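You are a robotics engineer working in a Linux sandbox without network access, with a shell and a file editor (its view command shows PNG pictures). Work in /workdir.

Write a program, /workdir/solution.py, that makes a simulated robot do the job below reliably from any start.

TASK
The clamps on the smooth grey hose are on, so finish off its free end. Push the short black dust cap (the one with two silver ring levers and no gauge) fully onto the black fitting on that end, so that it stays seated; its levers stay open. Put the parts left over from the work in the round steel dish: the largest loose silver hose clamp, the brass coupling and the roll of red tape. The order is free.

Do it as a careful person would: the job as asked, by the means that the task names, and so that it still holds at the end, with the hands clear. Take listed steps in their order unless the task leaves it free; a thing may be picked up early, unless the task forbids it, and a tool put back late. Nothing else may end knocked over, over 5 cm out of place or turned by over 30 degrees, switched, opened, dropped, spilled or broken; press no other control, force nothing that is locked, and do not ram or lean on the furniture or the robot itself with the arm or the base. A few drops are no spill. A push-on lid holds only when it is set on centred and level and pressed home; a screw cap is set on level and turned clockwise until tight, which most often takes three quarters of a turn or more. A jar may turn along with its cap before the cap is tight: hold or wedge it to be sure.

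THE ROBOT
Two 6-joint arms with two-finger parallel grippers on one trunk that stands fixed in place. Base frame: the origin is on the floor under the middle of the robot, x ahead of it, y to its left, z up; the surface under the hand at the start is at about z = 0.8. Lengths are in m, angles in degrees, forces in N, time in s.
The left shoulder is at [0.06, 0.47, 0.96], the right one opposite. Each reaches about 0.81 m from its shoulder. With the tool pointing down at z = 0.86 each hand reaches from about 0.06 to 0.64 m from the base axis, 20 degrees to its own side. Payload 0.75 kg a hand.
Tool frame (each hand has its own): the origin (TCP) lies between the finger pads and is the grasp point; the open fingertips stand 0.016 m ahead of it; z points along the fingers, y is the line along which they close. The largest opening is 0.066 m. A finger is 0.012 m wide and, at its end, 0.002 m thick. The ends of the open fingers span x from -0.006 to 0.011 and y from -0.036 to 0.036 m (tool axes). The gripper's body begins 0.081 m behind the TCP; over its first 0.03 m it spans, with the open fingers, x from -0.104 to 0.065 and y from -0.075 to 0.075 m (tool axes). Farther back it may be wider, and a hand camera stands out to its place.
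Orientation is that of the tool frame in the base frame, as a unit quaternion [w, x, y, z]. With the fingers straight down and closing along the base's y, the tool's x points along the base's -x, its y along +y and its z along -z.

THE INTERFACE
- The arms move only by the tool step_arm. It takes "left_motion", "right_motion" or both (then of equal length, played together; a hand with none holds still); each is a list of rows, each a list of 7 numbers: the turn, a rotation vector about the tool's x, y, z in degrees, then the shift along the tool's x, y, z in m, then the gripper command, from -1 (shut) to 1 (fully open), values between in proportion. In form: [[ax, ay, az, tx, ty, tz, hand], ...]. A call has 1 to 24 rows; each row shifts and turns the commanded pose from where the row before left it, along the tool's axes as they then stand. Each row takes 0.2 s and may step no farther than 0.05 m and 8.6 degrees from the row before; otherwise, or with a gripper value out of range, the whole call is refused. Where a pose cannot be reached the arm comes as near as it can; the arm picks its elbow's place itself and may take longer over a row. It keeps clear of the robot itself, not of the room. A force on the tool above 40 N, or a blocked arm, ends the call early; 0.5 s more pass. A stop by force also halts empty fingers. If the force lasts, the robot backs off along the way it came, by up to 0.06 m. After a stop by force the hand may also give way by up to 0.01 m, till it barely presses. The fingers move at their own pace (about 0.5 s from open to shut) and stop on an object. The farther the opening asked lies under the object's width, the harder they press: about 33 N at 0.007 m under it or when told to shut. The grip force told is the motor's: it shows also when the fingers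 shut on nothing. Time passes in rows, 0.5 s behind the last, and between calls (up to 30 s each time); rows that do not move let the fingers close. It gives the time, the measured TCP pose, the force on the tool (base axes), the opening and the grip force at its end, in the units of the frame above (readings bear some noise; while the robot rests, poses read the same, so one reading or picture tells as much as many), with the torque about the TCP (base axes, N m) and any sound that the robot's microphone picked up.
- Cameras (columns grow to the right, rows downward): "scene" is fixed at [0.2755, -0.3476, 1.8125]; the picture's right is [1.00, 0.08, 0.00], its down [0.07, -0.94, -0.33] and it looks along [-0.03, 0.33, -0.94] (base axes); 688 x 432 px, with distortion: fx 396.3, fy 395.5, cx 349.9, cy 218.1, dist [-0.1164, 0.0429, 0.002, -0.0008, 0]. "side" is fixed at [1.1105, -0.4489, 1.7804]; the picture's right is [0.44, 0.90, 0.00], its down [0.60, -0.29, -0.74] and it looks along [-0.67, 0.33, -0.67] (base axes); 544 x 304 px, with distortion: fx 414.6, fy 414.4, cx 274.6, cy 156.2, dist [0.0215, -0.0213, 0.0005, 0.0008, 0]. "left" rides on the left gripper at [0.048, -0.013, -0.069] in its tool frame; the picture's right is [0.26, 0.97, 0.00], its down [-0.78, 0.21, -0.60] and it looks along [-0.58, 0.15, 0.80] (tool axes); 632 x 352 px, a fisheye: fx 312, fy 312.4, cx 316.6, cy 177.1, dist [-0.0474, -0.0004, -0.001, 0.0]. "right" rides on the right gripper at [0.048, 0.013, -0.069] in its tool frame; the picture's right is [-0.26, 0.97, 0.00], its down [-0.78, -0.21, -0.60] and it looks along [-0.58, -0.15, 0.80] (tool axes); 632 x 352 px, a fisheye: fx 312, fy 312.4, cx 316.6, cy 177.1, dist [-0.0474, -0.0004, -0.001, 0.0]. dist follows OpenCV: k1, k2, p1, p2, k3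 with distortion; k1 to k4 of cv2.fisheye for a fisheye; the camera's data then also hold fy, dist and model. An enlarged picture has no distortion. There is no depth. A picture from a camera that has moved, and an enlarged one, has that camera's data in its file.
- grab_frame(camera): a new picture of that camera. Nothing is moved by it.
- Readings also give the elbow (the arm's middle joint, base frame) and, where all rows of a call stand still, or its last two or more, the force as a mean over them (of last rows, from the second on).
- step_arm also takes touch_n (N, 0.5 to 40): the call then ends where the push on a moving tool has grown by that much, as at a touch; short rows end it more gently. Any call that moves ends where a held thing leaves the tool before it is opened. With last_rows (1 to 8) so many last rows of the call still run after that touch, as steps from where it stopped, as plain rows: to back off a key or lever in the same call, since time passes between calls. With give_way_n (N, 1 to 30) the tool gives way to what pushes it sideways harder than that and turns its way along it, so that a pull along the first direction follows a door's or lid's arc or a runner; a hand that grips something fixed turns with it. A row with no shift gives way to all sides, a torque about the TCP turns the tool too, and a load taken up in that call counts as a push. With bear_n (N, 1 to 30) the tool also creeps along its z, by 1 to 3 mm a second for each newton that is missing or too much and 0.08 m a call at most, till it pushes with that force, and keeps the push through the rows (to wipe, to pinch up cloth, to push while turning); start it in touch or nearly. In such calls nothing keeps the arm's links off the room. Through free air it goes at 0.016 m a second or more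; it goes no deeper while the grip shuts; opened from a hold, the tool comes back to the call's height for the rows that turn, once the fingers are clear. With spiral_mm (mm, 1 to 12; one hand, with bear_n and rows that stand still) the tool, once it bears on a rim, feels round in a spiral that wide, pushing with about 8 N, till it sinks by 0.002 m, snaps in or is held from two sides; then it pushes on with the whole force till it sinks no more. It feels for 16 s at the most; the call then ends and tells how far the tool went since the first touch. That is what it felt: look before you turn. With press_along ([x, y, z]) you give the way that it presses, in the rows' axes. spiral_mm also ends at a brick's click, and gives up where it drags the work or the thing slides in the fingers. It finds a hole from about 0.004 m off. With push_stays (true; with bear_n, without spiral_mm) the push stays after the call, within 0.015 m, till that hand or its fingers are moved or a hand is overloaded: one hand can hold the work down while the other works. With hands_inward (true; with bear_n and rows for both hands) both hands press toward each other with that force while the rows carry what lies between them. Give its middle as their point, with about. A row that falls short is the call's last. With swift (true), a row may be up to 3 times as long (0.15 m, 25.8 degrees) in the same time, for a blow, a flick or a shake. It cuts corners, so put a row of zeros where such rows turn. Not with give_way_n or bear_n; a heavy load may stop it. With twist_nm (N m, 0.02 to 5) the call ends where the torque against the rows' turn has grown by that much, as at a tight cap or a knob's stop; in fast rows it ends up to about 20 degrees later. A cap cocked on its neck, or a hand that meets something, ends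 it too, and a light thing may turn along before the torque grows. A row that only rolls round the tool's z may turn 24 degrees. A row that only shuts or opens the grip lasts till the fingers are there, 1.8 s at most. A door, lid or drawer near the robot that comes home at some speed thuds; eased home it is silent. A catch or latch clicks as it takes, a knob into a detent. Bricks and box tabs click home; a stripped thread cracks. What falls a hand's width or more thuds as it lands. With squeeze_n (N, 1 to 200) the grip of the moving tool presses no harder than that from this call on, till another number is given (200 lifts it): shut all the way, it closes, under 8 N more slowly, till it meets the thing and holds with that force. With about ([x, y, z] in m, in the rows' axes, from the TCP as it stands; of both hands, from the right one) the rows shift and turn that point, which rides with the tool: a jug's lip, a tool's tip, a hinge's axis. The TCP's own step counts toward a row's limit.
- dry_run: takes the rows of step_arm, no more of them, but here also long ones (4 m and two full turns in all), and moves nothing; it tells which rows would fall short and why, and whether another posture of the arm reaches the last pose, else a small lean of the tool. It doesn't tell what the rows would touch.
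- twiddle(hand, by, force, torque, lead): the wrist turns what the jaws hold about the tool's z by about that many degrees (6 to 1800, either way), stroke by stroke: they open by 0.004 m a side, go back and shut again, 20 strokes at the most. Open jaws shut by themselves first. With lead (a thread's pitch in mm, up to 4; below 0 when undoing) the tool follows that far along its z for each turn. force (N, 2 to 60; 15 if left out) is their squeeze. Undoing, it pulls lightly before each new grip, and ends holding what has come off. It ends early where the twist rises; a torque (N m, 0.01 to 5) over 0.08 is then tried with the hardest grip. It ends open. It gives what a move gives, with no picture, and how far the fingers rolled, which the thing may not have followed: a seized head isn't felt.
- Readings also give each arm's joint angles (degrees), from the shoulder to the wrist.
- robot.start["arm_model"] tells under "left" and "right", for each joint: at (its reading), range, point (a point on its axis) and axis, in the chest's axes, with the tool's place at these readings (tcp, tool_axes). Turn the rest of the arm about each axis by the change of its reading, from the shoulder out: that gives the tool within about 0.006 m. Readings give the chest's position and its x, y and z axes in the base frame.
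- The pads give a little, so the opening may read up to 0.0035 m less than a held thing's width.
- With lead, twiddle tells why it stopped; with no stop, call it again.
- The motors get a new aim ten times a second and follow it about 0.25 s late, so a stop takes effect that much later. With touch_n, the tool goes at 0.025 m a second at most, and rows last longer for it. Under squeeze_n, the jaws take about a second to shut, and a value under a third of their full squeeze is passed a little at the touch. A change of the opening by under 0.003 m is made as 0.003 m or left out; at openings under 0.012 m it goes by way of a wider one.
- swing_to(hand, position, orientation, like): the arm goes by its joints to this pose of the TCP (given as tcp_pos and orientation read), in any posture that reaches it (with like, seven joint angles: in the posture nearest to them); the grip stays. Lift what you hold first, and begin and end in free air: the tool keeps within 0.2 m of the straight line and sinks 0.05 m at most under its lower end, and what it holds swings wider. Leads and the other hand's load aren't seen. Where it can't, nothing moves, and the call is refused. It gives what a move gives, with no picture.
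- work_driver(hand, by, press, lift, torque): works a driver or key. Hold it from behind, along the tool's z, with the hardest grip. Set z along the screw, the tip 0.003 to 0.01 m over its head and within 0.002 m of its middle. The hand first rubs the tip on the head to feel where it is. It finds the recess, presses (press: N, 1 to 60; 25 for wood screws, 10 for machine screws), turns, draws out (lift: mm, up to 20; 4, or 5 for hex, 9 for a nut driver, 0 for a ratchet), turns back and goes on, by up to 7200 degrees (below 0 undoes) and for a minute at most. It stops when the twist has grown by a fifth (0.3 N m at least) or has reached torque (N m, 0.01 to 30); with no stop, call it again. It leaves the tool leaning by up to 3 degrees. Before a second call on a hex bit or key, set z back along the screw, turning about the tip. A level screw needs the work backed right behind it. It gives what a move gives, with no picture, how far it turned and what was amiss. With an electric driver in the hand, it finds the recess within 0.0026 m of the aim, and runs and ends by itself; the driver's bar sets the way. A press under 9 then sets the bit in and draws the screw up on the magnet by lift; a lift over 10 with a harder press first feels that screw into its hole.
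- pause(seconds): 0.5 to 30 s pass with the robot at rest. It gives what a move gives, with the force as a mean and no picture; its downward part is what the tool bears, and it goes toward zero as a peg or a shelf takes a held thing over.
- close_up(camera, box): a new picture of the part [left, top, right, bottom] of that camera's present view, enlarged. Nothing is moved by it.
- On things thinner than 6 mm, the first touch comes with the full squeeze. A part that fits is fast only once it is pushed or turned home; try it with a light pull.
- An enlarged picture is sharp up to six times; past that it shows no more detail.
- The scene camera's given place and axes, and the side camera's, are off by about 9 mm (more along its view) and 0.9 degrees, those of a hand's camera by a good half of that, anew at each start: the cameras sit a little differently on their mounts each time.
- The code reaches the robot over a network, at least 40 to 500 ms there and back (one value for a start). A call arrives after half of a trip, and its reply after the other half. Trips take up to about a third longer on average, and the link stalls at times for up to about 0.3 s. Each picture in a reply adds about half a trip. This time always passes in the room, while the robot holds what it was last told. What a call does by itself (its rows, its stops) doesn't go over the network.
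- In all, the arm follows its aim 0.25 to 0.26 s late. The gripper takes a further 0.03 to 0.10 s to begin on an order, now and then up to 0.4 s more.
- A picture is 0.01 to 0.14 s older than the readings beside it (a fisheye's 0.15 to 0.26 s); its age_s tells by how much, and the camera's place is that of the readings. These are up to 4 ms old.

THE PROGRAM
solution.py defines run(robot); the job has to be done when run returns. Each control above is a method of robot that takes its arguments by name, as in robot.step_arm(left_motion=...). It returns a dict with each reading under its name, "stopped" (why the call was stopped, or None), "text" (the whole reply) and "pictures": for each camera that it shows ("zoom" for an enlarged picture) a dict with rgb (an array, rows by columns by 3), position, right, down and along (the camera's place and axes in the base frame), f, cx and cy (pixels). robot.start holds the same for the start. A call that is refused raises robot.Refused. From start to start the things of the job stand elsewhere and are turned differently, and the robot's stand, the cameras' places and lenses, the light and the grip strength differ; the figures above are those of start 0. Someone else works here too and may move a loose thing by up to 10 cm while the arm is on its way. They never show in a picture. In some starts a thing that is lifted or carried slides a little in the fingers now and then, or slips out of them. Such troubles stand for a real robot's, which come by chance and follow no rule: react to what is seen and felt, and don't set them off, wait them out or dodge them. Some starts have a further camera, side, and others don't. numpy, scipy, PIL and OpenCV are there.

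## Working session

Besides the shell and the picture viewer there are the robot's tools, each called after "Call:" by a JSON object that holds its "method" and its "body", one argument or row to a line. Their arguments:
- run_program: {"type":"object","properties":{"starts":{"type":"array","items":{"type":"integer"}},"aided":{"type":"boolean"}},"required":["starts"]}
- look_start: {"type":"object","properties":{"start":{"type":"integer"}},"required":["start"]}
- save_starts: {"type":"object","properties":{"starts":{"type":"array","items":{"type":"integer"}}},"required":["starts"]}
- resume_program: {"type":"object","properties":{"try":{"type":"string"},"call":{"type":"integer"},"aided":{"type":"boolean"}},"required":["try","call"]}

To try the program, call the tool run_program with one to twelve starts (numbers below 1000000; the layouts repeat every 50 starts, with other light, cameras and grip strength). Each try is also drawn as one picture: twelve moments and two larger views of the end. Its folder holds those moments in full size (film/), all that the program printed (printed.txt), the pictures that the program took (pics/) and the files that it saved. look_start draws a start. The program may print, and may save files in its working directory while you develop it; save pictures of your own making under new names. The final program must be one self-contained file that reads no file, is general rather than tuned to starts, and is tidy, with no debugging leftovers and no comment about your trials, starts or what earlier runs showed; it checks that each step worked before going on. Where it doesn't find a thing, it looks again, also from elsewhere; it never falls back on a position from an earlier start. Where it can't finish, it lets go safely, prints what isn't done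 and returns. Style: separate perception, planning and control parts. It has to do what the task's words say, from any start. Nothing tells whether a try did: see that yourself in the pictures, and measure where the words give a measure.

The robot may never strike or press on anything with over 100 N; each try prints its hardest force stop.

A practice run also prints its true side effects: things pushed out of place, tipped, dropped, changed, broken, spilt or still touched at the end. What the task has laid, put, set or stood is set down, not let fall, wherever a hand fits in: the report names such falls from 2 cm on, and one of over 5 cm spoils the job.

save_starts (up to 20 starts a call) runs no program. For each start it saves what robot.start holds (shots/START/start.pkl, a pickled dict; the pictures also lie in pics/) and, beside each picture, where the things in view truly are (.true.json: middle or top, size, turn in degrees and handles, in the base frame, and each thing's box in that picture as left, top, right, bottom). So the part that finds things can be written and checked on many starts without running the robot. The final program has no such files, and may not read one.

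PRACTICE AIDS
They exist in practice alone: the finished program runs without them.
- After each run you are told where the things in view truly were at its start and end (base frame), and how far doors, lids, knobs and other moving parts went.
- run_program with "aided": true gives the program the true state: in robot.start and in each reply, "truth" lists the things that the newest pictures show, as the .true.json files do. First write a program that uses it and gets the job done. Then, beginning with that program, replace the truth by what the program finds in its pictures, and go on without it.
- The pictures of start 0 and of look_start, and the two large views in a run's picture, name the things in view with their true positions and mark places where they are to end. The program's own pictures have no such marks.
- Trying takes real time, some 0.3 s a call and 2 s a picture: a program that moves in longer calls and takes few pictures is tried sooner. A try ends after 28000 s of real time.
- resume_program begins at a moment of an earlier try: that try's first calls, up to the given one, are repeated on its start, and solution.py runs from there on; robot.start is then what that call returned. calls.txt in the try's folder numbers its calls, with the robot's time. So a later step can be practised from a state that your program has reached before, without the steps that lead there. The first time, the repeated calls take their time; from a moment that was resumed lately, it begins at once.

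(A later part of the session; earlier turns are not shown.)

Call:
{"method": "run_program", "body": {
  "starts": [5003,5013,5105,5111,5122,5128,5131,5136,5139,5117]
}}

```text
start 5003: the program ran to its end; ended at 356 s after 218 calls; force stops 0; side effects: none; picture: runs/047_start5003/film.png
truly, at the start (base frame, m): wide hose clamp middle [0.402, 0.062, 0.805], turned -176.0 degrees; steel parts dish middle [0.322, 0.229, 0.821], turned 62.0 degrees; cam adapter middle [0.478, -0.331, 0.817], turned -132.0 degrees; brass coupling middle [0.301, 0.01, 0.814], turned -174.0 degrees; insulating tape middle [0.258, -0.105, 0.809], turned -96.0 degrees; dust cap second cam lever middle [0.341, -0.104, 0.818], turned to 125.0 degrees (shut 0.0, open 125.0); dust cap middle [0.369, -0.07, 0.818], turned 90.0 degrees; dust cap first cam lever middle [0.341, -0.036, 0.818], turned to 125.0 degrees (shut 0.0, open 125.0); wide clamp screw middle [0.382, 0.048, 0.805], turned to -0.0 degrees (shut 0.0, open 720.0); rear clamp screw middle [0.484, -0.359, 0.827], turned to 0.0 degrees (shut 0.0, open 1980.0); gauge coupler first cam lever middle [0.509, 0.191, 0.818], turned to 0.0 degrees (shut 0.0, open 125.0); nut driver middle [0.528, -0.028, 0.816], turned 94.0 degrees; test valve lever middle [0.516, 0.265, 0.845], turned to 0.0 degrees (shut 0.0, open 90.0); gauge coupler middle [0.532, 0.24, 0.827], turned -177.0 degrees; outlet hose middle [0.608, -0.318, 0.847]; gauge coupler second cam lever middle [0.56, 0.193, 0.818], turned to 0.0 degrees (shut 0.0, open 125.0)
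truly, at the end (base frame, m): wide hose clamp middle [0.303, 0.2, 0.819], turned -110.0 degrees; steel parts dish middle [0.322, 0.229, 0.821], turned 62.0 degrees; cam adapter middle [0.477, -0.335, 0.817], turned -131.0 degrees; brass coupling middle [0.351, 0.218, 0.828], turned -106.0 degrees; insulating tape middle [0.31, 0.257, 0.823], turned -81.0 degrees; dust cap first cam lever middle [0.455, -0.355, 0.825], turned to 125.0 degrees (shut 0.0, open 125.0); rear clamp screw middle [0.484, -0.363, 0.828], turned to 0.0 degrees (shut 0.0, open 1980.0); battery plug middle [0.585, 0.537, 0.893], turned 90.0 degrees; dust cap middle [0.455, -0.31, 0.821], turned -130.0 degrees; pump rocker switch middle [0.581, 0.594, 0.869], turned to -12.0 degrees (shut -12.0, open 12.0); dust cap second cam lever middle [0.499, -0.303, 0.816], turned to 125.0 degrees (shut 0.0, open 125.0); battery isolator knob middle [0.58, 0.661, 0.877], turned to 0.0 degrees (shut 0.0, open 90.0); test valve lever middle [0.516, 0.265, 0.845], turned to 0.0 degrees (shut 0.0, open 90.0); wide clamp screw middle [0.307, 0.176, 0.819], turned to 0.0 degrees (shut 0.0, open 720.0); battery lead middle [0.644, 0.643, 0.987]; worn rubber gasket middle [0.605, 0.45, 0.802], turned 90.0 degrees
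truly, parts that move: dust cap second cam lever turns from 0 (shut) to 125 (open) degrees: 125 at the start, 125 to 125 on the way, 125 at the end; dust cap first cam lever turns from 0 (shut) to 125 (open) degrees: 125 at the start, 125 to 125 on the way, 125 at the end; wide clamp screw turns from 0 (shut) to 720 (open) degrees: -0 at the start, -0 to -0 on the way, 0 at the end; rear clamp screw turns from 0 (shut) to 1980 (open) degrees: 0 at the start, 0 to 0 on the way, 0 at the end; gauge coupler first cam lever turns from 0 (shut) to 125 (open) degrees: 0 at the start, 0 to 0 on the way, 0 at the end; test valve lever turns from 0 (shut) to 90 (open) degrees: 0 at the start, 0 to 0 on the way, 0 at the end; gauge coupler second cam lever turns from 0 (shut) to 125 (open) degrees: 0 at the start, 0 to 0 on the way, 0 at the end; pump rocker switch turns from -12 (shut) to 12 (open) degrees: -12 at the start, -12 to -12 on the way, -12 at the end
While dealing with the red tape: the left hand lost sight of the red tape.

start 5013: the program ran to its end; ended at 324 s after 208 calls; force stops 0; side effects: none; picture: runs/047_start5013/film.png
truly, at the start (base frame, m): wide hose clamp middle [0.392, 0.049, 0.805], turned 58.0 degrees; steel parts dish middle [0.351, 0.251, 0.821], turned -95.0 degrees; cam adapter middle [0.478, -0.281, 0.817], turned -132.0 degrees; brass coupling middle [0.309, 0.081, 0.814], turned -47.0 degrees; insulating tape middle [0.266, -0.069, 0.809], turned -116.0 degrees; wide clamp screw middle [0.393, 0.073, 0.805], turned to -0.0 degrees (shut 0.0, open 720.0); dust cap first cam lever middle [0.341, 0.014, 0.818], turned to 125.0 degrees (shut 0.0, open 125.0); dust cap second cam lever middle [0.341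, -0.054, 0.818], turned to 125.0 degrees (shut 0.0, open 125.0); dust cap middle [0.369, -0.02, 0.818], turned 90.0 degrees; gauge coupler first cam lever middle [0.509, 0.241, 0.818], turned to 0.0 degrees (shut 0.0, open 125.0); nut driver middle [0.528, 0.022, 0.816], turned 94.0 degrees; test valve lever middle [0.516, 0.315, 0.845], turned to 0.0 degrees (shut 0.0, open 90.0); gauge coupler middle [0.532, 0.29, 0.827], turned -177.0 degrees; gauge coupler second cam lever middle [0.56, 0.243, 0.818], turned to 0.0 degrees (shut 0.0, open 125.0); rear clamp screw middle [0.484, -0.309, 0.827], turned to 0.0 degrees (shut 0.0, open 1980.0); hose clamp middle [0.622, 0.36, 0.809], turned -170.0 degrees
truly, at the end (base frame, m): wide hose clamp middle [0.33, 0.228, 0.819], turned 4.0 degrees; steel parts dish middle [0.351, 0.257, 0.821], turned -90.0 degrees; cam adapter middle [0.478, -0.285, 0.817], turned -131.0 degrees; brass coupling middle [0.385, 0.254, 0.828], turned 55.0 degrees; insulating tape middle [0.332, 0.28, 0.823], turned -103.0 degrees; dust cap first cam lever middle [0.456, -0.305, 0.828], turned to 125.0 degrees (shut 0.0, open 125.0); wide clamp screw middle [0.349, 0.242, 0.819], turned to 0.0 degrees (shut 0.0, open 720.0); rear clamp screw middle [0.485, -0.313, 0.828], turned to 0.0 degrees (shut 0.0, open 1980.0); test valve lever middle [0.516, 0.315, 0.845], turned to 0.0 degrees (shut 0.0, open 90.0); dust cap middle [0.456, -0.261, 0.821], turned -131.0 degrees; gauge coupler middle [0.532, 0.29, 0.827], turned -177.0 degrees; dust cap second cam lever middle [0.5, -0.253, 0.813], turned to 125.0 degrees (shut 0.0, open 125.0); gauge coupler first cam lever middle [0.509, 0.241, 0.818], turned to 0.0 degrees (shut 0.0, open 125.0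); gauge coupler second cam lever middle [0.56, 0.243, 0.818], turned to 0.0 degrees (shut 0.0, open 125.0); outlet hose middle [0.609, -0.269, 0.848]; clamp tray middle [0.65, 0.365, 0.815], turned 90.0 degrees
truly, parts that move: wide clamp screw turns from 0 (shut) to 720 (open) degrees: -0 at the start, -0 to -0 on the way, 0 at the end; dust cap first cam lever turns from 0 (shut) to 125 (open) degrees: 125 at the start, 125 to 125 on the way, 125 at the end; dust cap second cam lever turns from 0 (shut) to 125 (open) degrees: 125 at the start, 125 to 125 on the way, 125 at the end; gauge coupler first cam lever turns from 0 (shut) to 125 (open) degrees: 0 at the start, 0 to 0 on the way, 0 at the end; test valve lever turns from 0 (shut) to 90 (open) degrees: 0 at the start, 0 to 0 on the way, 0 at the end; gauge coupler second cam lever turns from 0 (shut) to 125 (open) degrees: 0 at the start, 0 to 0 on the way, 0 at the end; rear clamp screw turns from 0 (shut) to 1980 (open) degrees: 0 at the start, 0 to 0 on the way, 0 at the end; pump rocker switch turns from -12 (shut) to 12 (open) degrees: -12 at the start, -12 to -12 on the way, -12 at the end

start 5105: the program ran to its end; ended at 370 s after 225 calls; force stops 0; side effects: none; picture: runs/047_start5105/film.png
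truly, at the start (base frame, m): wide hose clamp middle [0.449, 0.082, 0.805], turned 137.0 degrees; steel parts dish middle [0.399, 0.228, 0.821], turned -169.0 degrees; cam adapter middle [0.478, -0.281, 0.817], turned -132.0 degrees; brass coupling middle [0.275, 0.071, 0.814], turned -108.0 degrees; insulating tape middle [0.309, -0.151, 0.809], turned -164.0 degrees; dust cap second cam lever middle [0.341, -0.054, 0.818], turned to 125.0 degrees (shut 0.0, open 125.0); dust cap middle [0.369, -0.02, 0.818], turned 90.0 degrees; dust cap first cam lever middle [0.341, 0.014, 0.818], turned to 125.0 degrees (shut 0.0, open 125.0); wide clamp screw middle [0.426, 0.087, 0.805], turned to -0.0 degrees (shut 0.0, open 720.0); nut driver middle [0.528, 0.022, 0.816], turned 94.0 degrees; rear clamp screw middle [0.484, -0.309, 0.827], turned to 0.0 degrees (shut 0.0, open 1980.0); gauge coupler first cam lever middle [0.509, 0.241, 0.818], turned to 0.0 degrees (shut 0.0, open 125.0); test valve lever middle [0.516, 0.315, 0.845], turned to 0.0 degrees (shut 0.0, open 90.0); gauge coupler middle [0.532, 0.29, 0.827], turned -177.0 degrees; gauge coupler second cam lever middle [0.56, 0.243, 0.818], turned to 0.0 degrees (shut 0.0, open 125.0); outlet hose middle [0.608, -0.268, 0.847]
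truly, at the end (base frame, m): wide hose clamp middle [0.384, 0.201, 0.819], turned -127.0 degrees; steel parts dish middle [0.399, 0.229, 0.821], turned -168.0 degrees; cam adapter middle [0.476, -0.284, 0.817], turned -130.0 degrees; brass coupling middle [0.432, 0.224, 0.828], turned -100.0 degrees; insulating tape middle [0.392, 0.258, 0.823], turned -149.0 degrees; dust cap first cam lever middle [0.454, -0.304, 0.825], turned to 125.0 degrees (shut 0.0, open 125.0); test valve lever middle [0.516, 0.315, 0.845], turned to 0.0 degrees (shut 0.0, open 90.0); dust cap middle [0.454, -0.26, 0.821], turned -130.0 degrees; gauge needle middle [0.533, 0.269, 0.855], turned to 0.0 degrees (shut 0.0, open 270.0); gauge coupler middle [0.532, 0.29, 0.827], turned -177.0 degrees; dust cap second cam lever middle [0.498, -0.252, 0.816], turned to 125.0 degrees (shut 0.0, open 125.0); wide clamp screw middle [0.382, 0.177, 0.819], turned to 0.0 degrees (shut 0.0, open 720.0); gauge coupler first cam lever middle [0.509, 0.241, 0.818], turned to 0.0 degrees (shut 0.0, open 125.0); hose clamp middle [0.622, 0.36, 0.809], turned -170.0 degrees; new rubber gasket middle [0.65, 0.48, 0.802], turned 90.0 degrees; gauge coupler second cam lever middle [0.56, 0.243, 0.818], turned to 0.0 degrees (shut 0.0, open 125.0)
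truly, parts that move: dust cap second cam lever turns from 0 (shut) to 125 (open) degrees: 125 at the start, 125 to 125 on the way, 125 at the end; dust cap first cam lever turns from 0 (shut) to 125 (open) degrees: 125 at the start, 125 to 125 on the way, 125 at the end; wide clamp screw turns from 0 (shut) to 720 (open) degrees: -0 at the start, -0 to -0 on the way, 0 at the end; rear clamp screw turns from 0 (shut) to 1980 (open) degrees: 0 at the start, 0 to 0 on the way, 0 at the end; gauge coupler first cam lever turns from 0 (shut) to 125 (open) degrees: 0 at the start, 0 to 0 on the way, 0 at the end; test valve lever turns from 0 (shut) to 90 (open) degrees: 0 at the start, 0 to 0 on the way, 0 at the end; gauge coupler second cam lever turns from 0 (shut) to 125 (open) degrees: 0 at the start, 0 to 0 on the way, 0 at the end; gauge needle turns from 0 (shut) to 270 (open) degrees: 0 at the start, 0 to 0 on the way, 0 at the end

start 5111: the program ran to its end; ended at 504 s after 304 calls; force stops 0; side effects: wide hose clamp was let fall 4 cm into its place; brass coupling was let fall 4 cm into its place; insulating tape was let fall 4 cm into its place; picture: runs/047_start5111/film.png
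truly, at the start (base frame, m): wide hose clamp middle [0.445, 0.048, 0.805], turned -14.0 degrees; steel parts dish middle [0.399, 0.182, 0.821], turned 79.0 degrees; cam adapter middle [0.528, -0.281, 0.817], turned -132.0 degrees; brass coupling middle [0.311, 0.054, 0.814], turned -144.0 degrees; insulating tape middle [0.37, -0.156, 0.809], turned 23.0 degrees; dust cap first cam lever middle [0.391, 0.014, 0.818], turned to 125.0 degrees (shut 0.0, open 125.0); dust cap middle [0.419, -0.02, 0.818], turned 90.0 degrees; dust cap second cam lever middle [0.391, -0.054, 0.818], turned to 125.0 degrees (shut 0.0, open 125.0); wide clamp screw middle [0.468, 0.055, 0.805], turned to -0.0 degrees (shut 0.0, open 720.0); rear clamp screw middle [0.534, -0.309, 0.827], turned to 0.0 degrees (shut 0.0, open 1980.0); nut driver middle [0.578, 0.022, 0.816], turned 94.0 degrees; gauge coupler first cam lever middle [0.559, 0.241, 0.818], turned to 0.0 degrees (shut 0.0, open 125.0); outlet hose middle [0.658, -0.268, 0.847]; test valve lever middle [0.566, 0.315, 0.845], turned to 0.0 degrees (shut 0.0, open 90.0); gauge coupler middle [0.582, 0.29, 0.827], turned -177.0 degrees; gauge coupler second cam lever middle [0.61, 0.243, 0.818], turned to 0.0 degrees (shut 0.0, open 125.0)
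truly, at the end (base frame, m): wide hose clamp middle [0.442, 0.119, 0.819], turned 2.0 degrees; steel parts dish middle [0.454, 0.15, 0.821], turned 73.0 degrees; cam adapter middle [0.527, -0.283, 0.817], turned -131.0 degrees; brass coupling middle [0.488, 0.152, 0.827], turned 90.0 degrees; insulating tape middle [0.433, 0.173, 0.823], turned 96.0 degrees; dust cap first cam lever middle [0.505, -0.303, 0.825], turned to 125.0 degrees (shut 0.0, open 125.0); test valve lever middle [0.566, 0.315, 0.845], turned to 0.0 degrees (shut 0.0, open 90.0); battery plug middle [0.635, 0.587, 0.893], turned 90.0 degrees; dust cap middle [0.506, -0.259, 0.821], turned -131.0 degrees; pump rocker switch middle [0.631, 0.644, 0.869], turned to -12.0 degrees (shut -12.0, open 12.0); gauge needle middle [0.583, 0.269, 0.855], turned to 0.0 degrees (shut 0.0, open 270.0); gauge coupler middle [0.582, 0.29, 0.827], turned -177.0 degrees; dust cap second cam lever middle [0.549, -0.251, 0.816], turned to 125.0 degrees (shut 0.0, open 125.0); battery isolator knob middle [0.629, 0.711, 0.877], turned to 0.0 degrees (shut 0.0, open 90.0); worn rubber gasket middle [0.655, 0.5, 0.802], turned 90.0 degrees; gauge coupler first cam lever middle [0.559, 0.241, 0.818], turned to 0.0 degrees (shut 0.0, open 125.0)
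truly, parts that move: dust cap first cam lever turns from 0 (shut) to 125 (open) degrees: 125 at the start, 125 to 125 on the way, 125 at the end; dust cap second cam lever turns from 0 (shut) to 125 (open) degrees: 125 at the start, 125 to 125 on the way, 125 at the end; wide clamp screw turns from 0 (shut) to 720 (open) degrees: -0 at the start, -0 to -0 on the way, 0 at the end; rear clamp screw turns from 0 (shut) to 1980 (open) degrees: 0 at the start, 0 to 0 on the way, 0 at the end; gauge coupler first cam lever turns from 0 (shut) to 125 (open) degrees: 0 at the start, 0 to 0 on the way, 0 at the end; test valve lever turns from 0 (shut) to 90 (open) degrees: 0 at the start, 0 to 0 on the way, 0 at the end; gauge coupler second cam lever turns from 0 (shut) to 125 (open) degrees: 0 at the start, 0 to 0 on the way, 0 at the end; pump rocker switch turns from -12 (shut) to 12 (open) degrees: -12 at the start, -12 to -12 on the way, -12 at the end
While dealing with the wide clamp: the left hand missed the wide clamp.

start 5122: the program ran to its end; ended at 378 s after 201 calls; force stops 0; side effects: none; picture: runs/047_start5122/film.png
truly, at the start (base frame, m): wide hose clamp middle [0.403, 0.112, 0.805], turned 29.0 degrees; steel parts dish middle [0.38, 0.319, 0.821], turned -55.0 degrees; cam adapter middle [0.478, -0.231, 0.817], turned -132.0 degrees; brass coupling middle [0.267, 0.132, 0.814], turned -111.0 degrees; insulating tape middle [0.356, -0.057, 0.809], turned 99.0 degrees; dust cap second cam lever middle [0.341, -0.004, 0.818], turned to 125.0 degrees (shut 0.0, open 125.0); dust cap middle [0.369, 0.03, 0.818], turned 90.0 degrees; dust cap first cam lever middle [0.341, 0.064, 0.818], turned to 125.0 degrees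 (shut 0.0, open 125.0); wide clamp screw middle [0.416, 0.133, 0.805], turned to -0.0 degrees (shut 0.0, open 720.0); rear clamp screw middle [0.484, -0.259, 0.827], turned to 0.0 degrees (shut 0.0, open 1980.0); nut driver middle [0.528, 0.072, 0.816], turned 94.0 degrees; gauge coupler first cam lever middle [0.509, 0.291, 0.818], turned to 0.0 degrees (shut 0.0, open 125.0); outlet hose middle [0.608, -0.218, 0.847]; test valve lever middle [0.516, 0.365, 0.845], turned to 0.0 degrees (shut 0.0, open 90.0); gauge coupler middle [0.532, 0.34, 0.827], turned -177.0 degrees; gauge coupler second cam lever middle [0.56, 0.293, 0.818], turned to 0.0 degrees (shut 0.0, open 125.0)
truly, at the end (base frame, m): wide hose clamp middle [0.361, 0.289, 0.819], turned -103.0 degrees; steel parts dish middle [0.38, 0.319, 0.821], turned -55.0 degrees; cam adapter middle [0.478, -0.236, 0.817], turned -130.0 degrees; brass coupling middle [0.409, 0.307, 0.828], turned -108.0 degrees; insulating tape middle [0.373, 0.347, 0.823], turned 85.0 degrees; test valve lever middle [0.516, 0.365, 0.845], turned to 0.0 degrees (shut 0.0, open 90.0); battery plug middle [0.585, 0.637, 0.893], turned 90.0 degrees; dust cap first cam lever middle [0.456, -0.256, 0.825], turned to 125.0 degrees (shut 0.0, open 125.0); gauge coupler middle [0.532, 0.34, 0.827], turned -177.0 degrees; rear clamp screw middle [0.485, -0.264, 0.828], turned to 3.0 degrees (shut 0.0, open 1980.0); gauge coupler first cam lever middle [0.509, 0.291, 0.818], turned to 0.0 degrees (shut 0.0, open 125.0); pump rocker switch middle [0.581, 0.694, 0.869], turned to -12.0 degrees (shut -12.0, open 12.0); dust cap middle [0.456, -0.212, 0.821], turned -130.0 degrees; worn rubber gasket middle [0.605, 0.55, 0.802], turned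 90.0 degrees; gauge coupler second cam lever middle [0.56, 0.293, 0.818], turned to 0.0 degrees (shut 0.0, open 125.0); hose clamp middle [0.622, 0.41, 0.809], turned -170.0 degrees
truly, parts that move: dust cap second cam lever turns from 0 (shut) to 125 (open) degrees: 125 at the start, 125 to 125 on the way, 125 at the end; dust cap first cam lever turns from 0 (shut) to 125 (open) degrees: 125 at the start, 125 to 125 on the way, 125 at the end; wide clamp screw turns from 0 (shut) to 720 (open) degrees: -0 at the start, -0 to -0 on the way, 0 at the end; rear clamp screw turns from 0 (shut) to 1980 (open) degrees: 0 at the start, 0 to 3 on the way, 3 at the end; gauge coupler first cam lever turns from 0 (shut) to 125 (open) degrees: 0 at the start, 0 to 0 on the way, 0 at the end; test valve lever turns from 0 (shut) to 90 (open) degrees: 0 at the start, 0 to 0 on the way, 0 at the end; gauge coupler second cam lever turns from 0 (shut) to 125 (open) degrees: 0 at the start, 0 to 0 on the way, 0 at the end; pump rocker switch turns from -12 (shut) to 12 (open) degrees: -12 at the start, -12 to -12 on the way, -12 at the end

start 5128: the program ran to its end; ended at 400 s after 243 calls; force stops 0; side effects: none; picture: runs/047_start5128/film.png
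truly, at the start (base frame, m): wide hose clamp middle [0.444, 0.04, 0.805], turned 54.0 degrees; steel parts dish middle [0.373, 0.243, 0.821], turned -52.0 degrees; cam adapter middle [0.478, -0.281, 0.817], turned -132.0 degrees; brass coupling middle [0.314, 0.047, 0.814], turned 48.0 degrees; insulating tape middle [0.285, -0.053, 0.809], turned 21.0 degrees; dust cap second cam lever middle [0.341, -0.055, 0.818], turned to 125.0 degrees (shut 0.0, open 125.0); dust cap first cam lever middle [0.341, 0.014, 0.819], turned to 125.0 degrees (shut 0.0, open 125.0); rear clamp screw middle [0.484, -0.309, 0.827], turned to 0.0 degrees (shut 0.0, open 1980.0); dust cap middle [0.369, -0.02, 0.819], turned 90.0 degrees; wide clamp screw middle [0.446, 0.064, 0.805], turned to -0.0 degrees (shut 0.0, open 720.0); nut driver middle [0.528, 0.022, 0.816], turned 94.0 degrees; outlet hose middle [0.608, -0.268, 0.847]; gauge coupler first cam lever middle [0.509, 0.241, 0.818], turned to 0.0 degrees (shut 0.0, open 125.0); gauge needle middle [0.533, 0.269, 0.855], turned to 0.0 degrees (shut 0.0, open 270.0); test valve lever middle [0.516, 0.315, 0.845], turned to 0.0 degrees (shut 0.0, open 90.0); gauge coupler middle [0.532, 0.29, 0.827], turned -177.0 degrees
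truly, at the end (base frame, m): wide hose clamp middle [0.351, 0.218, 0.819], turned 23.0 degrees; steel parts dish middle [0.372, 0.246, 0.821], turned -52.0 degrees; cam adapter middle [0.479, -0.285, 0.817], turned -131.0 degrees; brass coupling middle [0.403, 0.236, 0.828], turned 73.0 degrees; insulating tape middle [0.351, 0.269, 0.823], turned 33.0 degrees; dust cap first cam lever middle [0.456, -0.305, 0.825], turned to 125.0 degrees (shut 0.0, open 125.0); rear clamp screw middle [0.485, -0.313, 0.828], turned to 0.1 degrees (shut 0.0, open 1980.0); battery plug middle [0.585, 0.587, 0.893], turned 90.0 degrees; wide clamp screw middle [0.365, 0.237, 0.819], turned to 0.0 degrees (shut 0.0, open 720.0); test valve lever middle [0.516, 0.315, 0.845], turned to 0.0 degrees (shut 0.0, open 90.0); front clamp screw middle [0.479, -0.297, 0.805], turned to 0.0 degrees (shut 0.0, open 720.0); dust cap middle [0.457, -0.261, 0.821], turned -131.0 degrees; gauge coupler middle [0.532, 0.29, 0.827], turned -177.0 degrees; worn rubber gasket middle [0.605, 0.5, 0.802], turned 90.0 degrees; dust cap second cam lever middle [0.501, -0.253, 0.816], turned to 125.0 degrees (shut 0.0, open 125.0); gauge coupler first cam lever middle [0.509, 0.241, 0.818], turned to 0.0 degrees (shut 0.0, open 125.0)
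truly, parts that move: dust cap second cam lever turns from 0 (shut) to 125 (open) degrees: 125 at the start, 125 to 125 on the way, 125 at the end; dust cap first cam lever turns from 0 (shut) to 125 (open) degrees: 125 at the start, 125 to 125 on the way, 125 at the end; rear clamp screw turns from 0 (shut) to 1980 (open) degrees: 0 at the start, 0 to 0.1 on the way, 0.1 at the end; wide clamp screw turns from 0 (shut) to 720 (open) degrees: -0 at the start, -0 to -0 on the way, 0 at the end; gauge coupler first cam lever turns from 0 (shut) to 125 (open) degrees: 0 at the start, 0 to 0 on the way, 0 at the end; gauge needle turns from 0 (shut) to 270 (open) degrees: 0 at the start, 0 to 0 on the way, 0 at the end; test valve lever turns from 0 (shut) to 90 (open) degrees: 0 at the start, 0 to 0 on the way, 0 at the end; spare clamp screw turns from 0 (shut) to 720 (open) degrees: 0 at the start, 0 to 0 on the way, 0 at the end
While dealing with the brass coupling: the brass coupling slipped out of the left hand.

start 5131: the program ran to its end; ended at 621 s after 328 calls; force stops 3, the hardest at 40 N; side effects: none; picture: runs/047_start5131/film.png
truly, at the start (base frame, m): wide hose clamp middle [0.439, 0.056, 0.805], turned 138.0 degrees; steel parts dish middle [0.409, 0.194, 0.821], turned 81.0 degrees; cam adapter middle [0.528, -0.33, 0.817], turned -132.0 degrees; brass coupling middle [0.319, -0.034, 0.814], turned 46.0 degrees; insulating tape middle [0.345, -0.153, 0.809], turned 136.0 degrees; dust cap second cam lever middle [0.391, -0.104, 0.818], turned to 125.0 degrees (shut 0.0, open 125.0); dust cap first cam lever middle [0.391, -0.035, 0.818], turned to 125.0 degrees (shut 0.0, open 125.0); dust cap middle [0.419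, -0.07, 0.818], turned 90.0 degrees; wide clamp screw middle [0.415, 0.06, 0.805], turned to -0.0 degrees (shut 0.0, open 720.0); rear clamp screw middle [0.534, -0.359, 0.827], turned to 0.0 degrees (shut 0.0, open 1980.0); outlet hose middle [0.658, -0.318, 0.847]; nut driver middle [0.578, -0.028, 0.816], turned 94.0 degrees; gauge coupler first cam lever middle [0.559, 0.191, 0.818], turned to 0.0 degrees (shut 0.0, open 125.0); test valve lever middle [0.566, 0.265, 0.845], turned to 0.0 degrees (shut 0.0, open 90.0); timber offcut middle [0.69, -0.314, 0.818], turned 90.0 degrees; gauge coupler middle [0.582, 0.24, 0.827], turned -177.0 degrees
truly, at the end (base frame, m): wide hose clamp middle [0.398, 0.161, 0.819], turned 93.0 degrees; steel parts dish middle [0.409, 0.194, 0.821], turned 81.0 degrees; cam adapter middle [0.528, -0.334, 0.817], turned -131.0 degrees; brass coupling middle [0.441, 0.192, 0.828], turned 93.0 degrees; insulating tape middle [0.392, 0.219, 0.823], turned 168.0 degrees; dust cap first cam lever middle [0.506, -0.353, 0.825], turned to 125.0 degrees (shut 0.0, open 125.0); dust cap middle [0.507, -0.309, 0.821], turned -131.0 degrees; battery plug middle [0.635, 0.538, 0.893], turned 90.0 degrees; dust cap second cam lever middle [0.55, -0.302, 0.817], turned to 125.0 degrees (shut 0.0, open 125.0); pump rocker switch middle [0.631, 0.595, 0.869], turned to -12.0 degrees (shut -12.0, open 12.0); wide clamp screw middle [0.385, 0.181, 0.819], turned to 0.0 degrees (shut 0.0, open 720.0); test valve lever middle [0.566, 0.265, 0.845], turned to 0.0 degrees (shut 0.0, open 90.0); battery isolator knob middle [0.629, 0.661, 0.877], turned to 0.0 degrees (shut 0.0, open 90.0); battery lead middle [0.694, 0.643, 0.987]; worn rubber gasket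 middle [0.655, 0.45, 0.802], turned 90.0 degrees; outlet hose middle [0.658, -0.319, 0.848]
truly, parts that move: dust cap second cam lever turns from 0 (shut) to 125 (open) degrees: 125 at the start, 125 to 125 on the way, 125 at the end; dust cap first cam lever turns from 0 (shut) to 125 (open) degrees: 125 at the start, 125 to 125 on the way, 125 at the end; wide clamp screw turns from 0 (shut) to 720 (open) degrees: -0 at the start, -0 to -0 on the way, 0 at the end; rear clamp screw turns from 0 (shut) to 1980 (open) degrees: 0 at the start, 0 to 0.7 on the way, 0.7 at the end; gauge coupler first cam lever turns from 0 (shut) to 125 (open) degrees: 0 at the start, 0 to 0 on the way, 0 at the end; test valve lever turns from 0 (shut) to 90 (open) degrees: 0 at the start, 0 to 0 on the way, 0 at the end; pump rocker switch turns from -12 (shut) to 12 (open) degrees: -12 at the start, -12 to -12 on the way, -12 at the end; battery isolator knob turns from 0 (shut) to 90 (open) degrees: 0 at the start, 0 to 0 on the way, 0 at the end

start 5136: the program ran to its end; ended at 428 s after 246 calls; force stops 0; side effects: none; picture: runs/047_start5136/film.png
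truly, at the start (base frame, m): wide hose clamp middle [0.373, 0.044, 0.805], turned -104.0 degrees; steel parts dish middle [0.354, 0.214, 0.821], turned 75.0 degrees; cam adapter middle [0.478, -0.331, 0.817], turned -132.0 degrees; brass coupling middle [0.257, -0.018, 0.814], turned 66.0 degrees; insulating tape middle [0.28, -0.193, 0.809], turned 67.0 degrees; rear clamp screw middle [0.484, -0.359, 0.827], turned to 0.0 degrees (shut 0.0, open 1980.0); dust cap second cam lever middle [0.341, -0.104, 0.818], turned to 125.0 degrees (shut 0.0, open 125.0); dust cap first cam lever middle [0.341, -0.036, 0.818], turned to 125.0 degrees (shut 0.0, open 125.0); dust cap middle [0.369, -0.07, 0.818], turned 90.0 degrees; wide clamp screw middle [0.38, 0.021, 0.805], turned to -0.0 degrees (shut 0.0, open 720.0); outlet hose middle [0.608, -0.318, 0.847]; pump outlet clamp screw middle [0.634, -0.206, 0.855], turned to 630.0 degrees (shut 0.0, open 720.0); timber offcut middle [0.64, -0.314, 0.818], turned 90.0 degrees; nut driver middle [0.528, -0.028, 0.816], turned 94.0 degrees; gauge coupler first cam lever middle [0.509, 0.191, 0.818], turned to 0.0 degrees (shut 0.0, open 125.0); test valve lever middle [0.516, 0.265, 0.845], turned to 0.0 degrees (shut 0.0, open 90.0)
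truly, at the end (base frame, m): wide hose clamp middle [0.335, 0.19, 0.819], turned 13.0 degrees; steel parts dish middle [0.354, 0.214, 0.821], turned 75.0 degrees; cam adapter middle [0.478, -0.335, 0.817], turned -131.0 degrees; brass coupling middle [0.386, 0.207, 0.828], turned 72.0 degrees; insulating tape middle [0.345, 0.244, 0.823], turned 100.0 degrees; dust cap first cam lever middle [0.455, -0.355, 0.826], turned to 125.0 degrees (shut 0.0, open 125.0); rear clamp screw middle [0.485, -0.364, 0.828], turned to 0.5 degrees (shut 0.0, open 1980.0); dust cap middle [0.456, -0.311, 0.821], turned -130.0 degrees; battery plug middle [0.585, 0.537, 0.893], turned 90.0 degrees; dust cap second cam lever middle [0.499, -0.303, 0.816], turned to 125.0 degrees (shut 0.0, open 125.0); wide clamp screw middle [0.352, 0.207, 0.819], turned to 0.0 degrees (shut 0.0, open 720.0); test valve lever middle [0.516, 0.265, 0.845], turned to 0.0 degrees (shut 0.0, open 90.0); battery lead middle [0.644, 0.643, 0.987]; worn rubber gasket middle [0.605, 0.45, 0.802], turned 90.0 degrees; outlet hose middle [0.608, -0.319, 0.848]; gauge coupler middle [0.532, 0.24, 0.827], turned -177.0 degrees
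truly, parts that move: rear clamp screw turns from 0 (shut) to 1980 (open) degrees: 0 at the start, 0 to 0.5 on the way, 0.5 at the end; dust cap second cam lever turns from 0 (shut) to 125 (open) degrees: 125 at the start, 125 to 125 on the way, 125 at the end; dust cap first cam lever turns from 0 (shut) to 125 (open) degrees: 125 at the start, 125 to 125 on the way, 125 at the end; wide clamp screw turns from 0 (shut) to 720 (open) degrees: -0 at the start, -0 to -0 on the way, 0 at the end; pump outlet clamp screw turns from 0 (shut) to 720 (open) degrees: 630 at the start, 630 to 630 on the way, 630 at the end; gauge coupler first cam lever turns from 0 (shut) to 125 (open) degrees: 0 at the start, 0 to 0 on the way, 0 at the end; test valve lever turns from 0 (shut) to 90 (open) degrees: 0 at the start, 0 to 0 on the way, 0 at the end; spare clamp screw turns from 0 (shut) to 720 (open) degrees: 0 at the start, 0 to 0 on the way, 0 at the end
While dealing with the red tape: the left hand lost sight of the red tape.

start 5139: the program ran to its end; ended at 393 s after 228 calls; force stops 0; side effects: none; picture: runs/047_start5139/film.png
truly, at the start (base frame, m): wide hose clamp middle [0.4, 0.061, 0.805], turned 46.0 degrees; steel parts dish middle [0.327, 0.265, 0.821], turned -46.0 degrees; cam adapter middle [0.478, -0.281, 0.817], turned -132.0 degrees; brass coupling middle [0.304, 0.071, 0.814], turned -149.0 degrees; insulating tape middle [0.27, -0.167, 0.809], turned 151.0 degrees; dust cap first cam lever middle [0.341, 0.014, 0.818], turned to 125.0 degrees (shut 0.0, open 125.0); wide clamp screw middle [0.405, 0.084, 0.805], turned to -0.0 degrees (shut 0.0, open 720.0); dust cap middle [0.369, -0.02, 0.818], turned 90.0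 degrees; dust cap second cam lever middle [0.341, -0.054, 0.818], turned to 125.0 degrees (shut 0.0, open 125.0); nut driver middle [0.528, 0.022, 0.816], turned 94.0 degrees; gauge coupler first cam lever middle [0.509, 0.241, 0.818], turned to 0.0 degrees (shut 0.0, open 125.0); test valve lever middle [0.516, 0.315, 0.845], turned to 0.0 degrees (shut 0.0, open 90.0); gauge coupler middle [0.532, 0.29, 0.827], turned -177.0 degrees; gauge coupler second cam lever middle [0.56, 0.243, 0.818], turned to 0.0 degrees (shut 0.0, open 125.0); rear clamp screw middle [0.484, -0.309, 0.827], turned to 0.0 degrees (shut 0.0, open 1980.0); hose clamp middle [0.622, 0.36, 0.809], turned -170.0 degrees
truly, at the end (base frame, m): wide hose clamp middle [0.299, 0.238, 0.819], turned 10.0 degrees; steel parts dish middle [0.323, 0.264, 0.821], turned -50.0 degrees; cam adapter middle [0.479, -0.284, 0.817], turned -132.0 degrees; brass coupling middle [0.351, 0.253, 0.828], turned -109.0 degrees; insulating tape middle [0.303, 0.289, 0.823], turned 162.0 degrees; wide clamp screw middle [0.317, 0.253, 0.819], turned to 0.0 degrees (shut 0.0, open 720.0); dust cap first cam lever middle [0.456, -0.303, 0.827], turned to 125.0 degrees (shut 0.0, open 125.0); battery plug middle [0.585, 0.587, 0.893], turned 90.0 degrees; rear clamp screw middle [0.485, -0.312, 0.828], turned to 0.0 degrees (shut 0.0, open 1980.0); test valve lever middle [0.516, 0.315, 0.845], turned to 0.0 degrees (shut 0.0, open 90.0); dust cap middle [0.458, -0.259, 0.821], turned -131.0 degrees; pump rocker switch middle [0.581, 0.644, 0.869], turned to -12.0 degrees (shut -12.0, open 12.0); gauge coupler middle [0.532, 0.29, 0.827], turned -177.0 degrees; worn rubber gasket middle [0.605, 0.5, 0.802], turned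 90.0 degrees; battery isolator knob middle [0.58, 0.711, 0.877], turned to 0.0 degrees (shut 0.0, open 90.0); dust cap second cam lever middle [0.501, -0.252, 0.814], turned to 125.0 degrees (shut 0.0, open 125.0)
truly, parts that move: dust cap first cam lever turns from 0 (shut) to 125 (open) degrees: 125 at the start, 125 to 125 on the way, 125 at the end; wide clamp screw turns from 0 (shut) to 720 (open) degrees: -0 at the start, -0 to -0 on the way, 0 at the end; dust cap second cam lever turns from 0 (shut) to 125 (open) degrees: 125 at the start, 125 to 125 on the way, 125 at the end; gauge coupler first cam lever turns from 0 (shut) to 125 (open) degrees: 0 at the start, 0 to 0 on the way, 0 at the end; test valve lever turns from 0 (shut) to 90 (open) degrees: 0 at the start, 0 to 0 on the way, 0 at the end; gauge coupler second cam lever turns from 0 (shut) to 125 (open) degrees: 0 at the start, 0 to 0 on the way, 0 at the end; rear clamp screw turns from 0 (shut) to 1980 (open) degrees: 0 at the start, 0 to 0 on the way, 0 at the end; pump rocker switch turns from -12 (shut) to 12 (open) degrees: -12 at the start, -12 to -12 on the way, -12 at the end

start 5117: the program ran to its end; ended at 373 s after 236 calls; force stops 0; side effects: none; picture: runs/047_start5117/film.png
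truly, at the start (base frame, m): wide hose clamp middle [0.418, 0.057, 0.805], turned 11.0 degrees; steel parts dish middle [0.381, 0.239, 0.821], turned 93.0 degrees; cam adapter middle [0.528, -0.281, 0.817], turned -132.0 degrees; brass coupling middle [0.33, 0.002, 0.814], turned -134.0 degrees; insulating tape middle [0.35, -0.198, 0.809], turned -152.0 degrees; dust cap first cam lever middle [0.391, 0.014, 0.818], turned to 125.0 degrees (shut 0.0, open 125.0); wide clamp screw middle [0.436, 0.073, 0.805], turned to -0.0 degrees (shut 0.0, open 720.0); dust cap middle [0.419, -0.02, 0.818], turned 90.0 degrees; dust cap second cam lever middle [0.391, -0.054, 0.818], turned to 125.0 degrees (shut 0.0, open 125.0); rear clamp screw middle [0.534, -0.309, 0.827], turned to 0.0 degrees (shut 0.0, open 1980.0); nut driver middle [0.578, 0.022, 0.816], turned 94.0 degrees; gauge coupler first cam lever middle [0.559, 0.241, 0.818], turned to 0.0 degrees (shut 0.0, open 125.0); test valve lever middle [0.566, 0.315, 0.845], turned to 0.0 degrees (shut 0.0, open 90.0); outlet hose middle [0.658, -0.268, 0.847]; gauge coupler middle [0.582, 0.29, 0.827], turned -177.0 degrees; gauge coupler second cam lever middle [0.61, 0.243, 0.818], turned to 0.0 degrees (shut 0.0, open 125.0)
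truly, at the end (base frame, m): wide hose clamp middle [0.372, 0.209, 0.819], turned 34.0 degrees; steel parts dish middle [0.381, 0.239, 0.821], turned 93.0 degrees; cam adapter middle [0.527, -0.288, 0.817], turned -129.0 degrees; brass coupling middle [0.414, 0.244, 0.828], turned -123.0 degrees; insulating tape middle [0.364, 0.264, 0.823], turned -114.0 degrees; dust cap first cam lever middle [0.505, -0.309, 0.827], turned to 125.0 degrees (shut 0.0, open 125.0); wide clamp screw middle [0.382, 0.23, 0.819], turned to 0.0 degrees (shut 0.0, open 720.0); test valve lever middle [0.566, 0.315, 0.845], turned to 0.0 degrees (shut 0.0, open 90.0); dust cap middle [0.505, -0.264, 0.821], turned -129.0 degrees; battery plug middle [0.635, 0.587, 0.893], turned 90.0 degrees; pump rocker switch middle [0.631, 0.644, 0.869], turned to -12.0 degrees (shut -12.0, open 12.0); dust cap second cam lever middle [0.548, -0.256, 0.815], turned to 125.0 degrees (shut 0.0, open 125.0); gauge coupler middle [0.582, 0.29, 0.827], turned -177.0 degrees; battery isolator knob middle [0.629, 0.711, 0.877], turned to 0.0 degrees (shut 0.0, open 90.0); gauge coupler first cam lever middle [0.559, 0.241, 0.818], turned to 0.0 degrees (shut 0.0, open 125.0); worn rubber gasket middle [0.655, 0.5, 0.802], turned 90.0 degrees
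truly, parts that move: dust cap first cam lever turns from 0 (shut) to 125 (open) degrees: 125 at the start, 125 to 125 on the way, 125 at the end; wide clamp screw turns from 0 (shut) to 720 (open) degrees: -0 at the start, -0 to -0 on the way, 0 at the end; dust cap second cam lever turns from 0 (shut) to 125 (open) degrees: 125 at the start, 125 to 125 on the way, 125 at the end; rear clamp screw turns from 0 (shut) to 1980 (open) degrees: 0 at the start, 0 to 0.1 on the way, 0.1 at the end; gauge coupler first cam lever turns from 0 (shut) to 125 (open) degrees: 0 at the start, 0 to 0 on the way, 0 at the end; test valve lever turns from 0 (shut) to 90 (open) degrees: 0 at the start, 0 to 0 on the way, 0 at the end; gauge coupler second cam lever turns from 0 (shut) to 125 (open) degrees: 0 at the start, 0 to 0 on the way, 0 at the end; pump rocker switch turns from -12 (shut) to 12 (open) degrees: -12 at the start, -12 to -12 on the way, -12 at the end
```

View /workdir/runs/047_start5111/film.png

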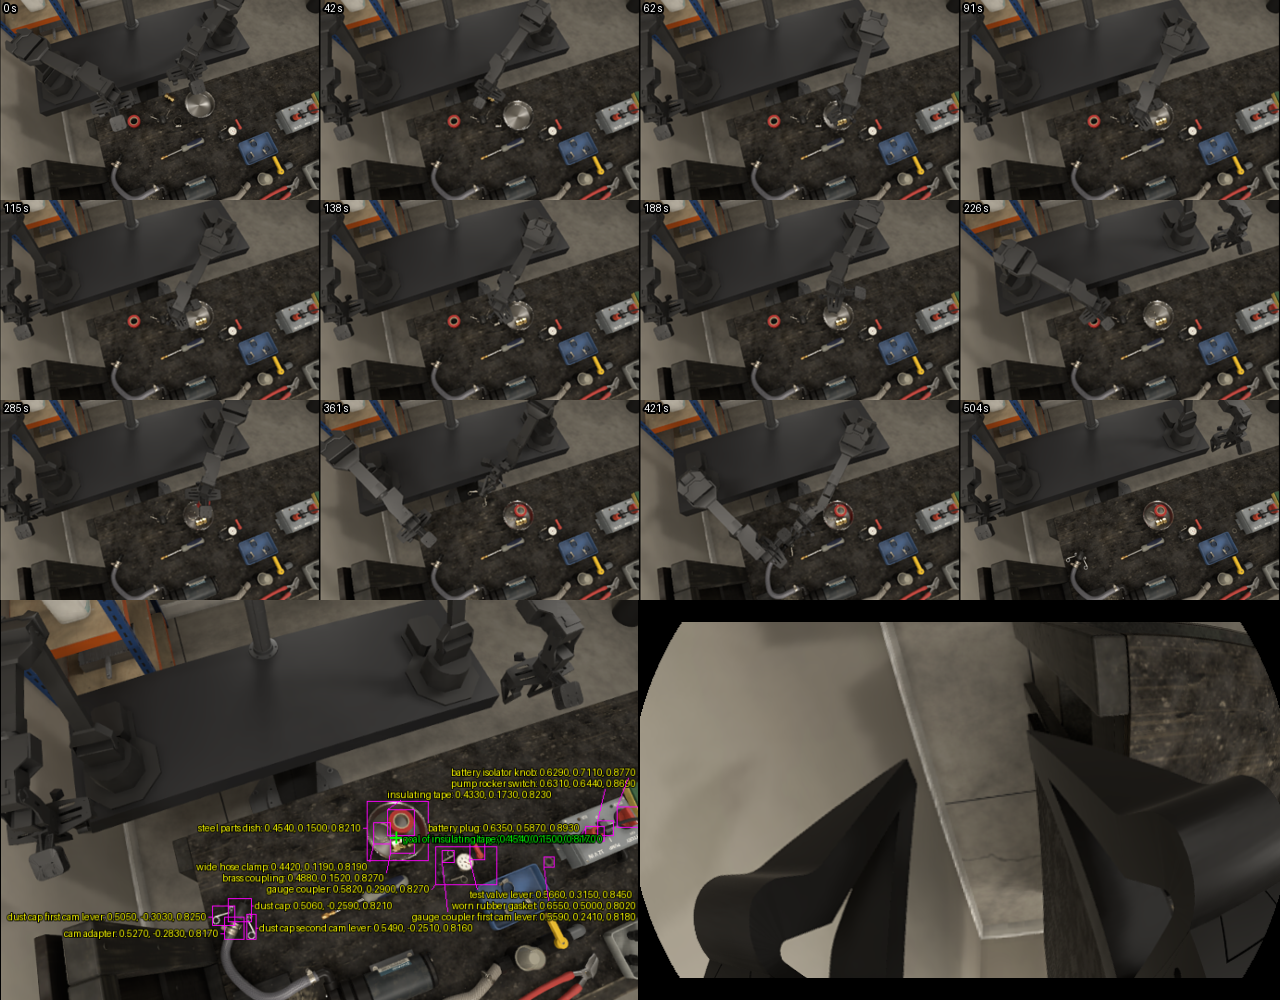

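```bash
cd /workdir && tools/build.sh src/90_main.py; ls runs/047_start5111 runs/047_start5111/film; head -c 1500 runs/047_start5111/calls.txt
```

```text
2125 solution.py
runs/047_start5111:
calls.txt
film
film.png
pics
printed.txt
solution.py

runs/047_start5111/film:
00_0s.png
01_42s.png
02_62s.png
03_91s.png
04_115s.png
05_138s.png
06_188s.png
07_226s.png
08_285s.png
09_361s.png
10_421s.png
11_504s.png
1 0.1 s grab_frame
2 4.3 s grab_frame
3 11.6 s step_arm
4 11.8 s close_up
5 12.2 s close_up
6 12.6 s close_up
7 31.1 s step_arm
8 31.3 s grab_frame
9 36.2 s step_arm
10 36.4 s close_up
11 38.1 s step_arm
12 38.3 s close_up
13 39.6 s step_arm
14 40.5 s step_arm
15 40.6 s close_up
16 41.7 s step_arm
17 42.5 s step_arm
18 44.0 s step_arm
19 46.2 s step_arm
20 48.4 s step_arm
21 48.6 s close_up
22 49.8 s close_up
23 55.9 s step_arm
24 57.4 s step_arm
25 58.3 s step_arm
26 59.4 s step_arm
27 60.5 s step_arm
28 62.4 s step_arm
29 63.9 s step_arm
30 66.0 s step_arm
31 70.5 s step_arm
32 70.7 s close_up
33 72.1 s close_up
34 74.0 s step_arm
35 74.2 s grab_frame
36 78.2 s step_arm
37 82.7 s step_arm
38 82.9 s close_up
39 85.5 s step_arm
40 85.6 s close_up
41 87.5 s step_arm
42 88.4 s step_arm
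43 88.6 s close_up
44 90.1 s step_arm
45 91.1 s step_arm
46 92.0 s step_arm
47 92.9 s step_arm
48 93.8 s step_arm
49 94.7 s step_arm
50 95.5 s step_arm
51 97.2 s step_arm
52 99.3 s step_arm
53 99.5 s close_up
54 101.7 s step_arm
55 102.7 s step_arm
56 103.5 s step_arm
57 104.4 s step_arm
58 104.6 s close_up
59 106.3 s step_arm
60 107.2 s step_arm
61 107.3 s close_up
62 109.1 s step_arm
63 110.0 s step_arm
64 110.8 s step_arm
65 111.7 s step_arm
66 112.6 s step_arm
67 113.5 s step_arm
68 114.4 s step_arm
69 115.3 s step_arm
70 116.2 s step_arm
71 117.1 s step_arm
72 118.6 s step_arm
73 119.9 s step_arm
74 120.1 s close_up
75 122.4 s step_arm
76 123.5 s step_arm
77 123.7 s close_up
78 125.5 s step_
```

Call:
{"method": "run_program", "body": {
  "starts": [5111]
}}

```text
start 5111: the program ran to its end; ended at 425 s after 265 calls; force stops 0; side effects: none; picture: runs/048_start5111/film.png
truly, at the start (base frame, m): wide hose clamp middle [0.445, 0.048, 0.805], turned -14.0 degrees; steel parts dish middle [0.399, 0.182, 0.821], turned 79.0 degrees; cam adapter middle [0.528, -0.281, 0.817], turned -132.0 degrees; brass coupling middle [0.311, 0.054, 0.814], turned -144.0 degrees; insulating tape middle [0.37, -0.156, 0.809], turned 23.0 degrees; dust cap first cam lever middle [0.391, 0.014, 0.818], turned to 125.0 degrees (shut 0.0, open 125.0); dust cap middle [0.419, -0.02, 0.818], turned 90.0 degrees; dust cap second cam lever middle [0.391, -0.054, 0.818], turned to 125.0 degrees (shut 0.0, open 125.0); wide clamp screw middle [0.468, 0.055, 0.805], turned to -0.0 degrees (shut 0.0, open 720.0); rear clamp screw middle [0.534, -0.309, 0.827], turned to 0.0 degrees (shut 0.0, open 1980.0); nut driver middle [0.578, 0.022, 0.816], turned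 94.0 degrees; gauge coupler first cam lever middle [0.559, 0.241, 0.818], turned to 0.0 degrees (shut 0.0, open 125.0); outlet hose middle [0.658, -0.268, 0.847]; test valve lever middle [0.566, 0.315, 0.845], turned to 0.0 degrees (shut 0.0, open 90.0); gauge coupler middle [0.582, 0.29, 0.827], turned -177.0 degrees; gauge coupler second cam lever middle [0.61, 0.243, 0.818], turned to 0.0 degrees (shut 0.0, open 125.0)
truly, at the end (base frame, m): wide hose clamp middle [0.383, 0.155, 0.819], turned 17.0 degrees; steel parts dish middle [0.399, 0.182, 0.821], turned 79.0 degrees; cam adapter middle [0.528, -0.29, 0.817], turned -129.0 degrees; brass coupling middle [0.432, 0.186, 0.828], turned -123.0 degrees; insulating tape middle [0.381, 0.207, 0.823], turned 66.0 degrees; dust cap first cam lever middle [0.506, -0.31, 0.826], turned to 125.0 degrees (shut 0.0, open 125.0); test valve lever middle [0.566, 0.315, 0.845], turned to 0.0 degrees (shut 0.0, open 90.0); battery plug middle [0.635, 0.587, 0.893], turned 90.0 degrees; dust cap middle [0.505, -0.266, 0.821], turned -129.0 degrees; pump rocker switch middle [0.631, 0.644, 0.869], turned to -12.0 degrees (shut -12.0, open 12.0); wide clamp screw middle [0.399, 0.173, 0.819], turned to 0.0 degrees (shut 0.0, open 720.0); gauge needle middle [0.583, 0.269, 0.855], turned to 0.0 degrees (shut 0.0, open 270.0); dust cap second cam lever middle [0.549, -0.257, 0.815], turned to 125.0 degrees (shut 0.0, open 125.0); gauge coupler middle [0.582, 0.29, 0.827], turned -177.0 degrees; battery isolator knob middle [0.629, 0.711, 0.877], turned to 0.0 degrees (shut 0.0, open 90.0); worn rubber gasket middle [0.655, 0.5, 0.802], turned 90.0 degrees
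truly, parts that move: dust cap first cam lever turns from 0 (shut) to 125 (open) degrees: 125 at the start, 125 to 125 on the way, 125 at the end; dust cap second cam lever turns from 0 (shut) to 125 (open) degrees: 125 at the start, 125 to 125 on the way, 125 at the end; wide clamp screw turns from 0 (shut) to 720 (open) degrees: -0 at the start, -0 to -0 on the way, 0 at the end; rear clamp screw turns from 0 (shut) to 1980 (open) degrees: 0 at the start, 0 to 0.1 on the way, 0.1 at the end; gauge coupler first cam lever turns from 0 (shut) to 125 (open) degrees: 0 at the start, 0 to 0 on the way, 0 at the end; test valve lever turns from 0 (shut) to 90 (open) degrees: 0 at the start, 0 to 0 on the way, 0 at the end; gauge coupler second cam lever turns from 0 (shut) to 125 (open) degrees: 0 at the start, 0 to 0 on the way, 0 at the end; pump rocker switch turns from -12 (shut) to 12 (open) degrees: -12 at the start, -12 to -12 on the way, -12 at the end
While dealing with the brass coupling: the left hand lost sight of the brass coupling.
```

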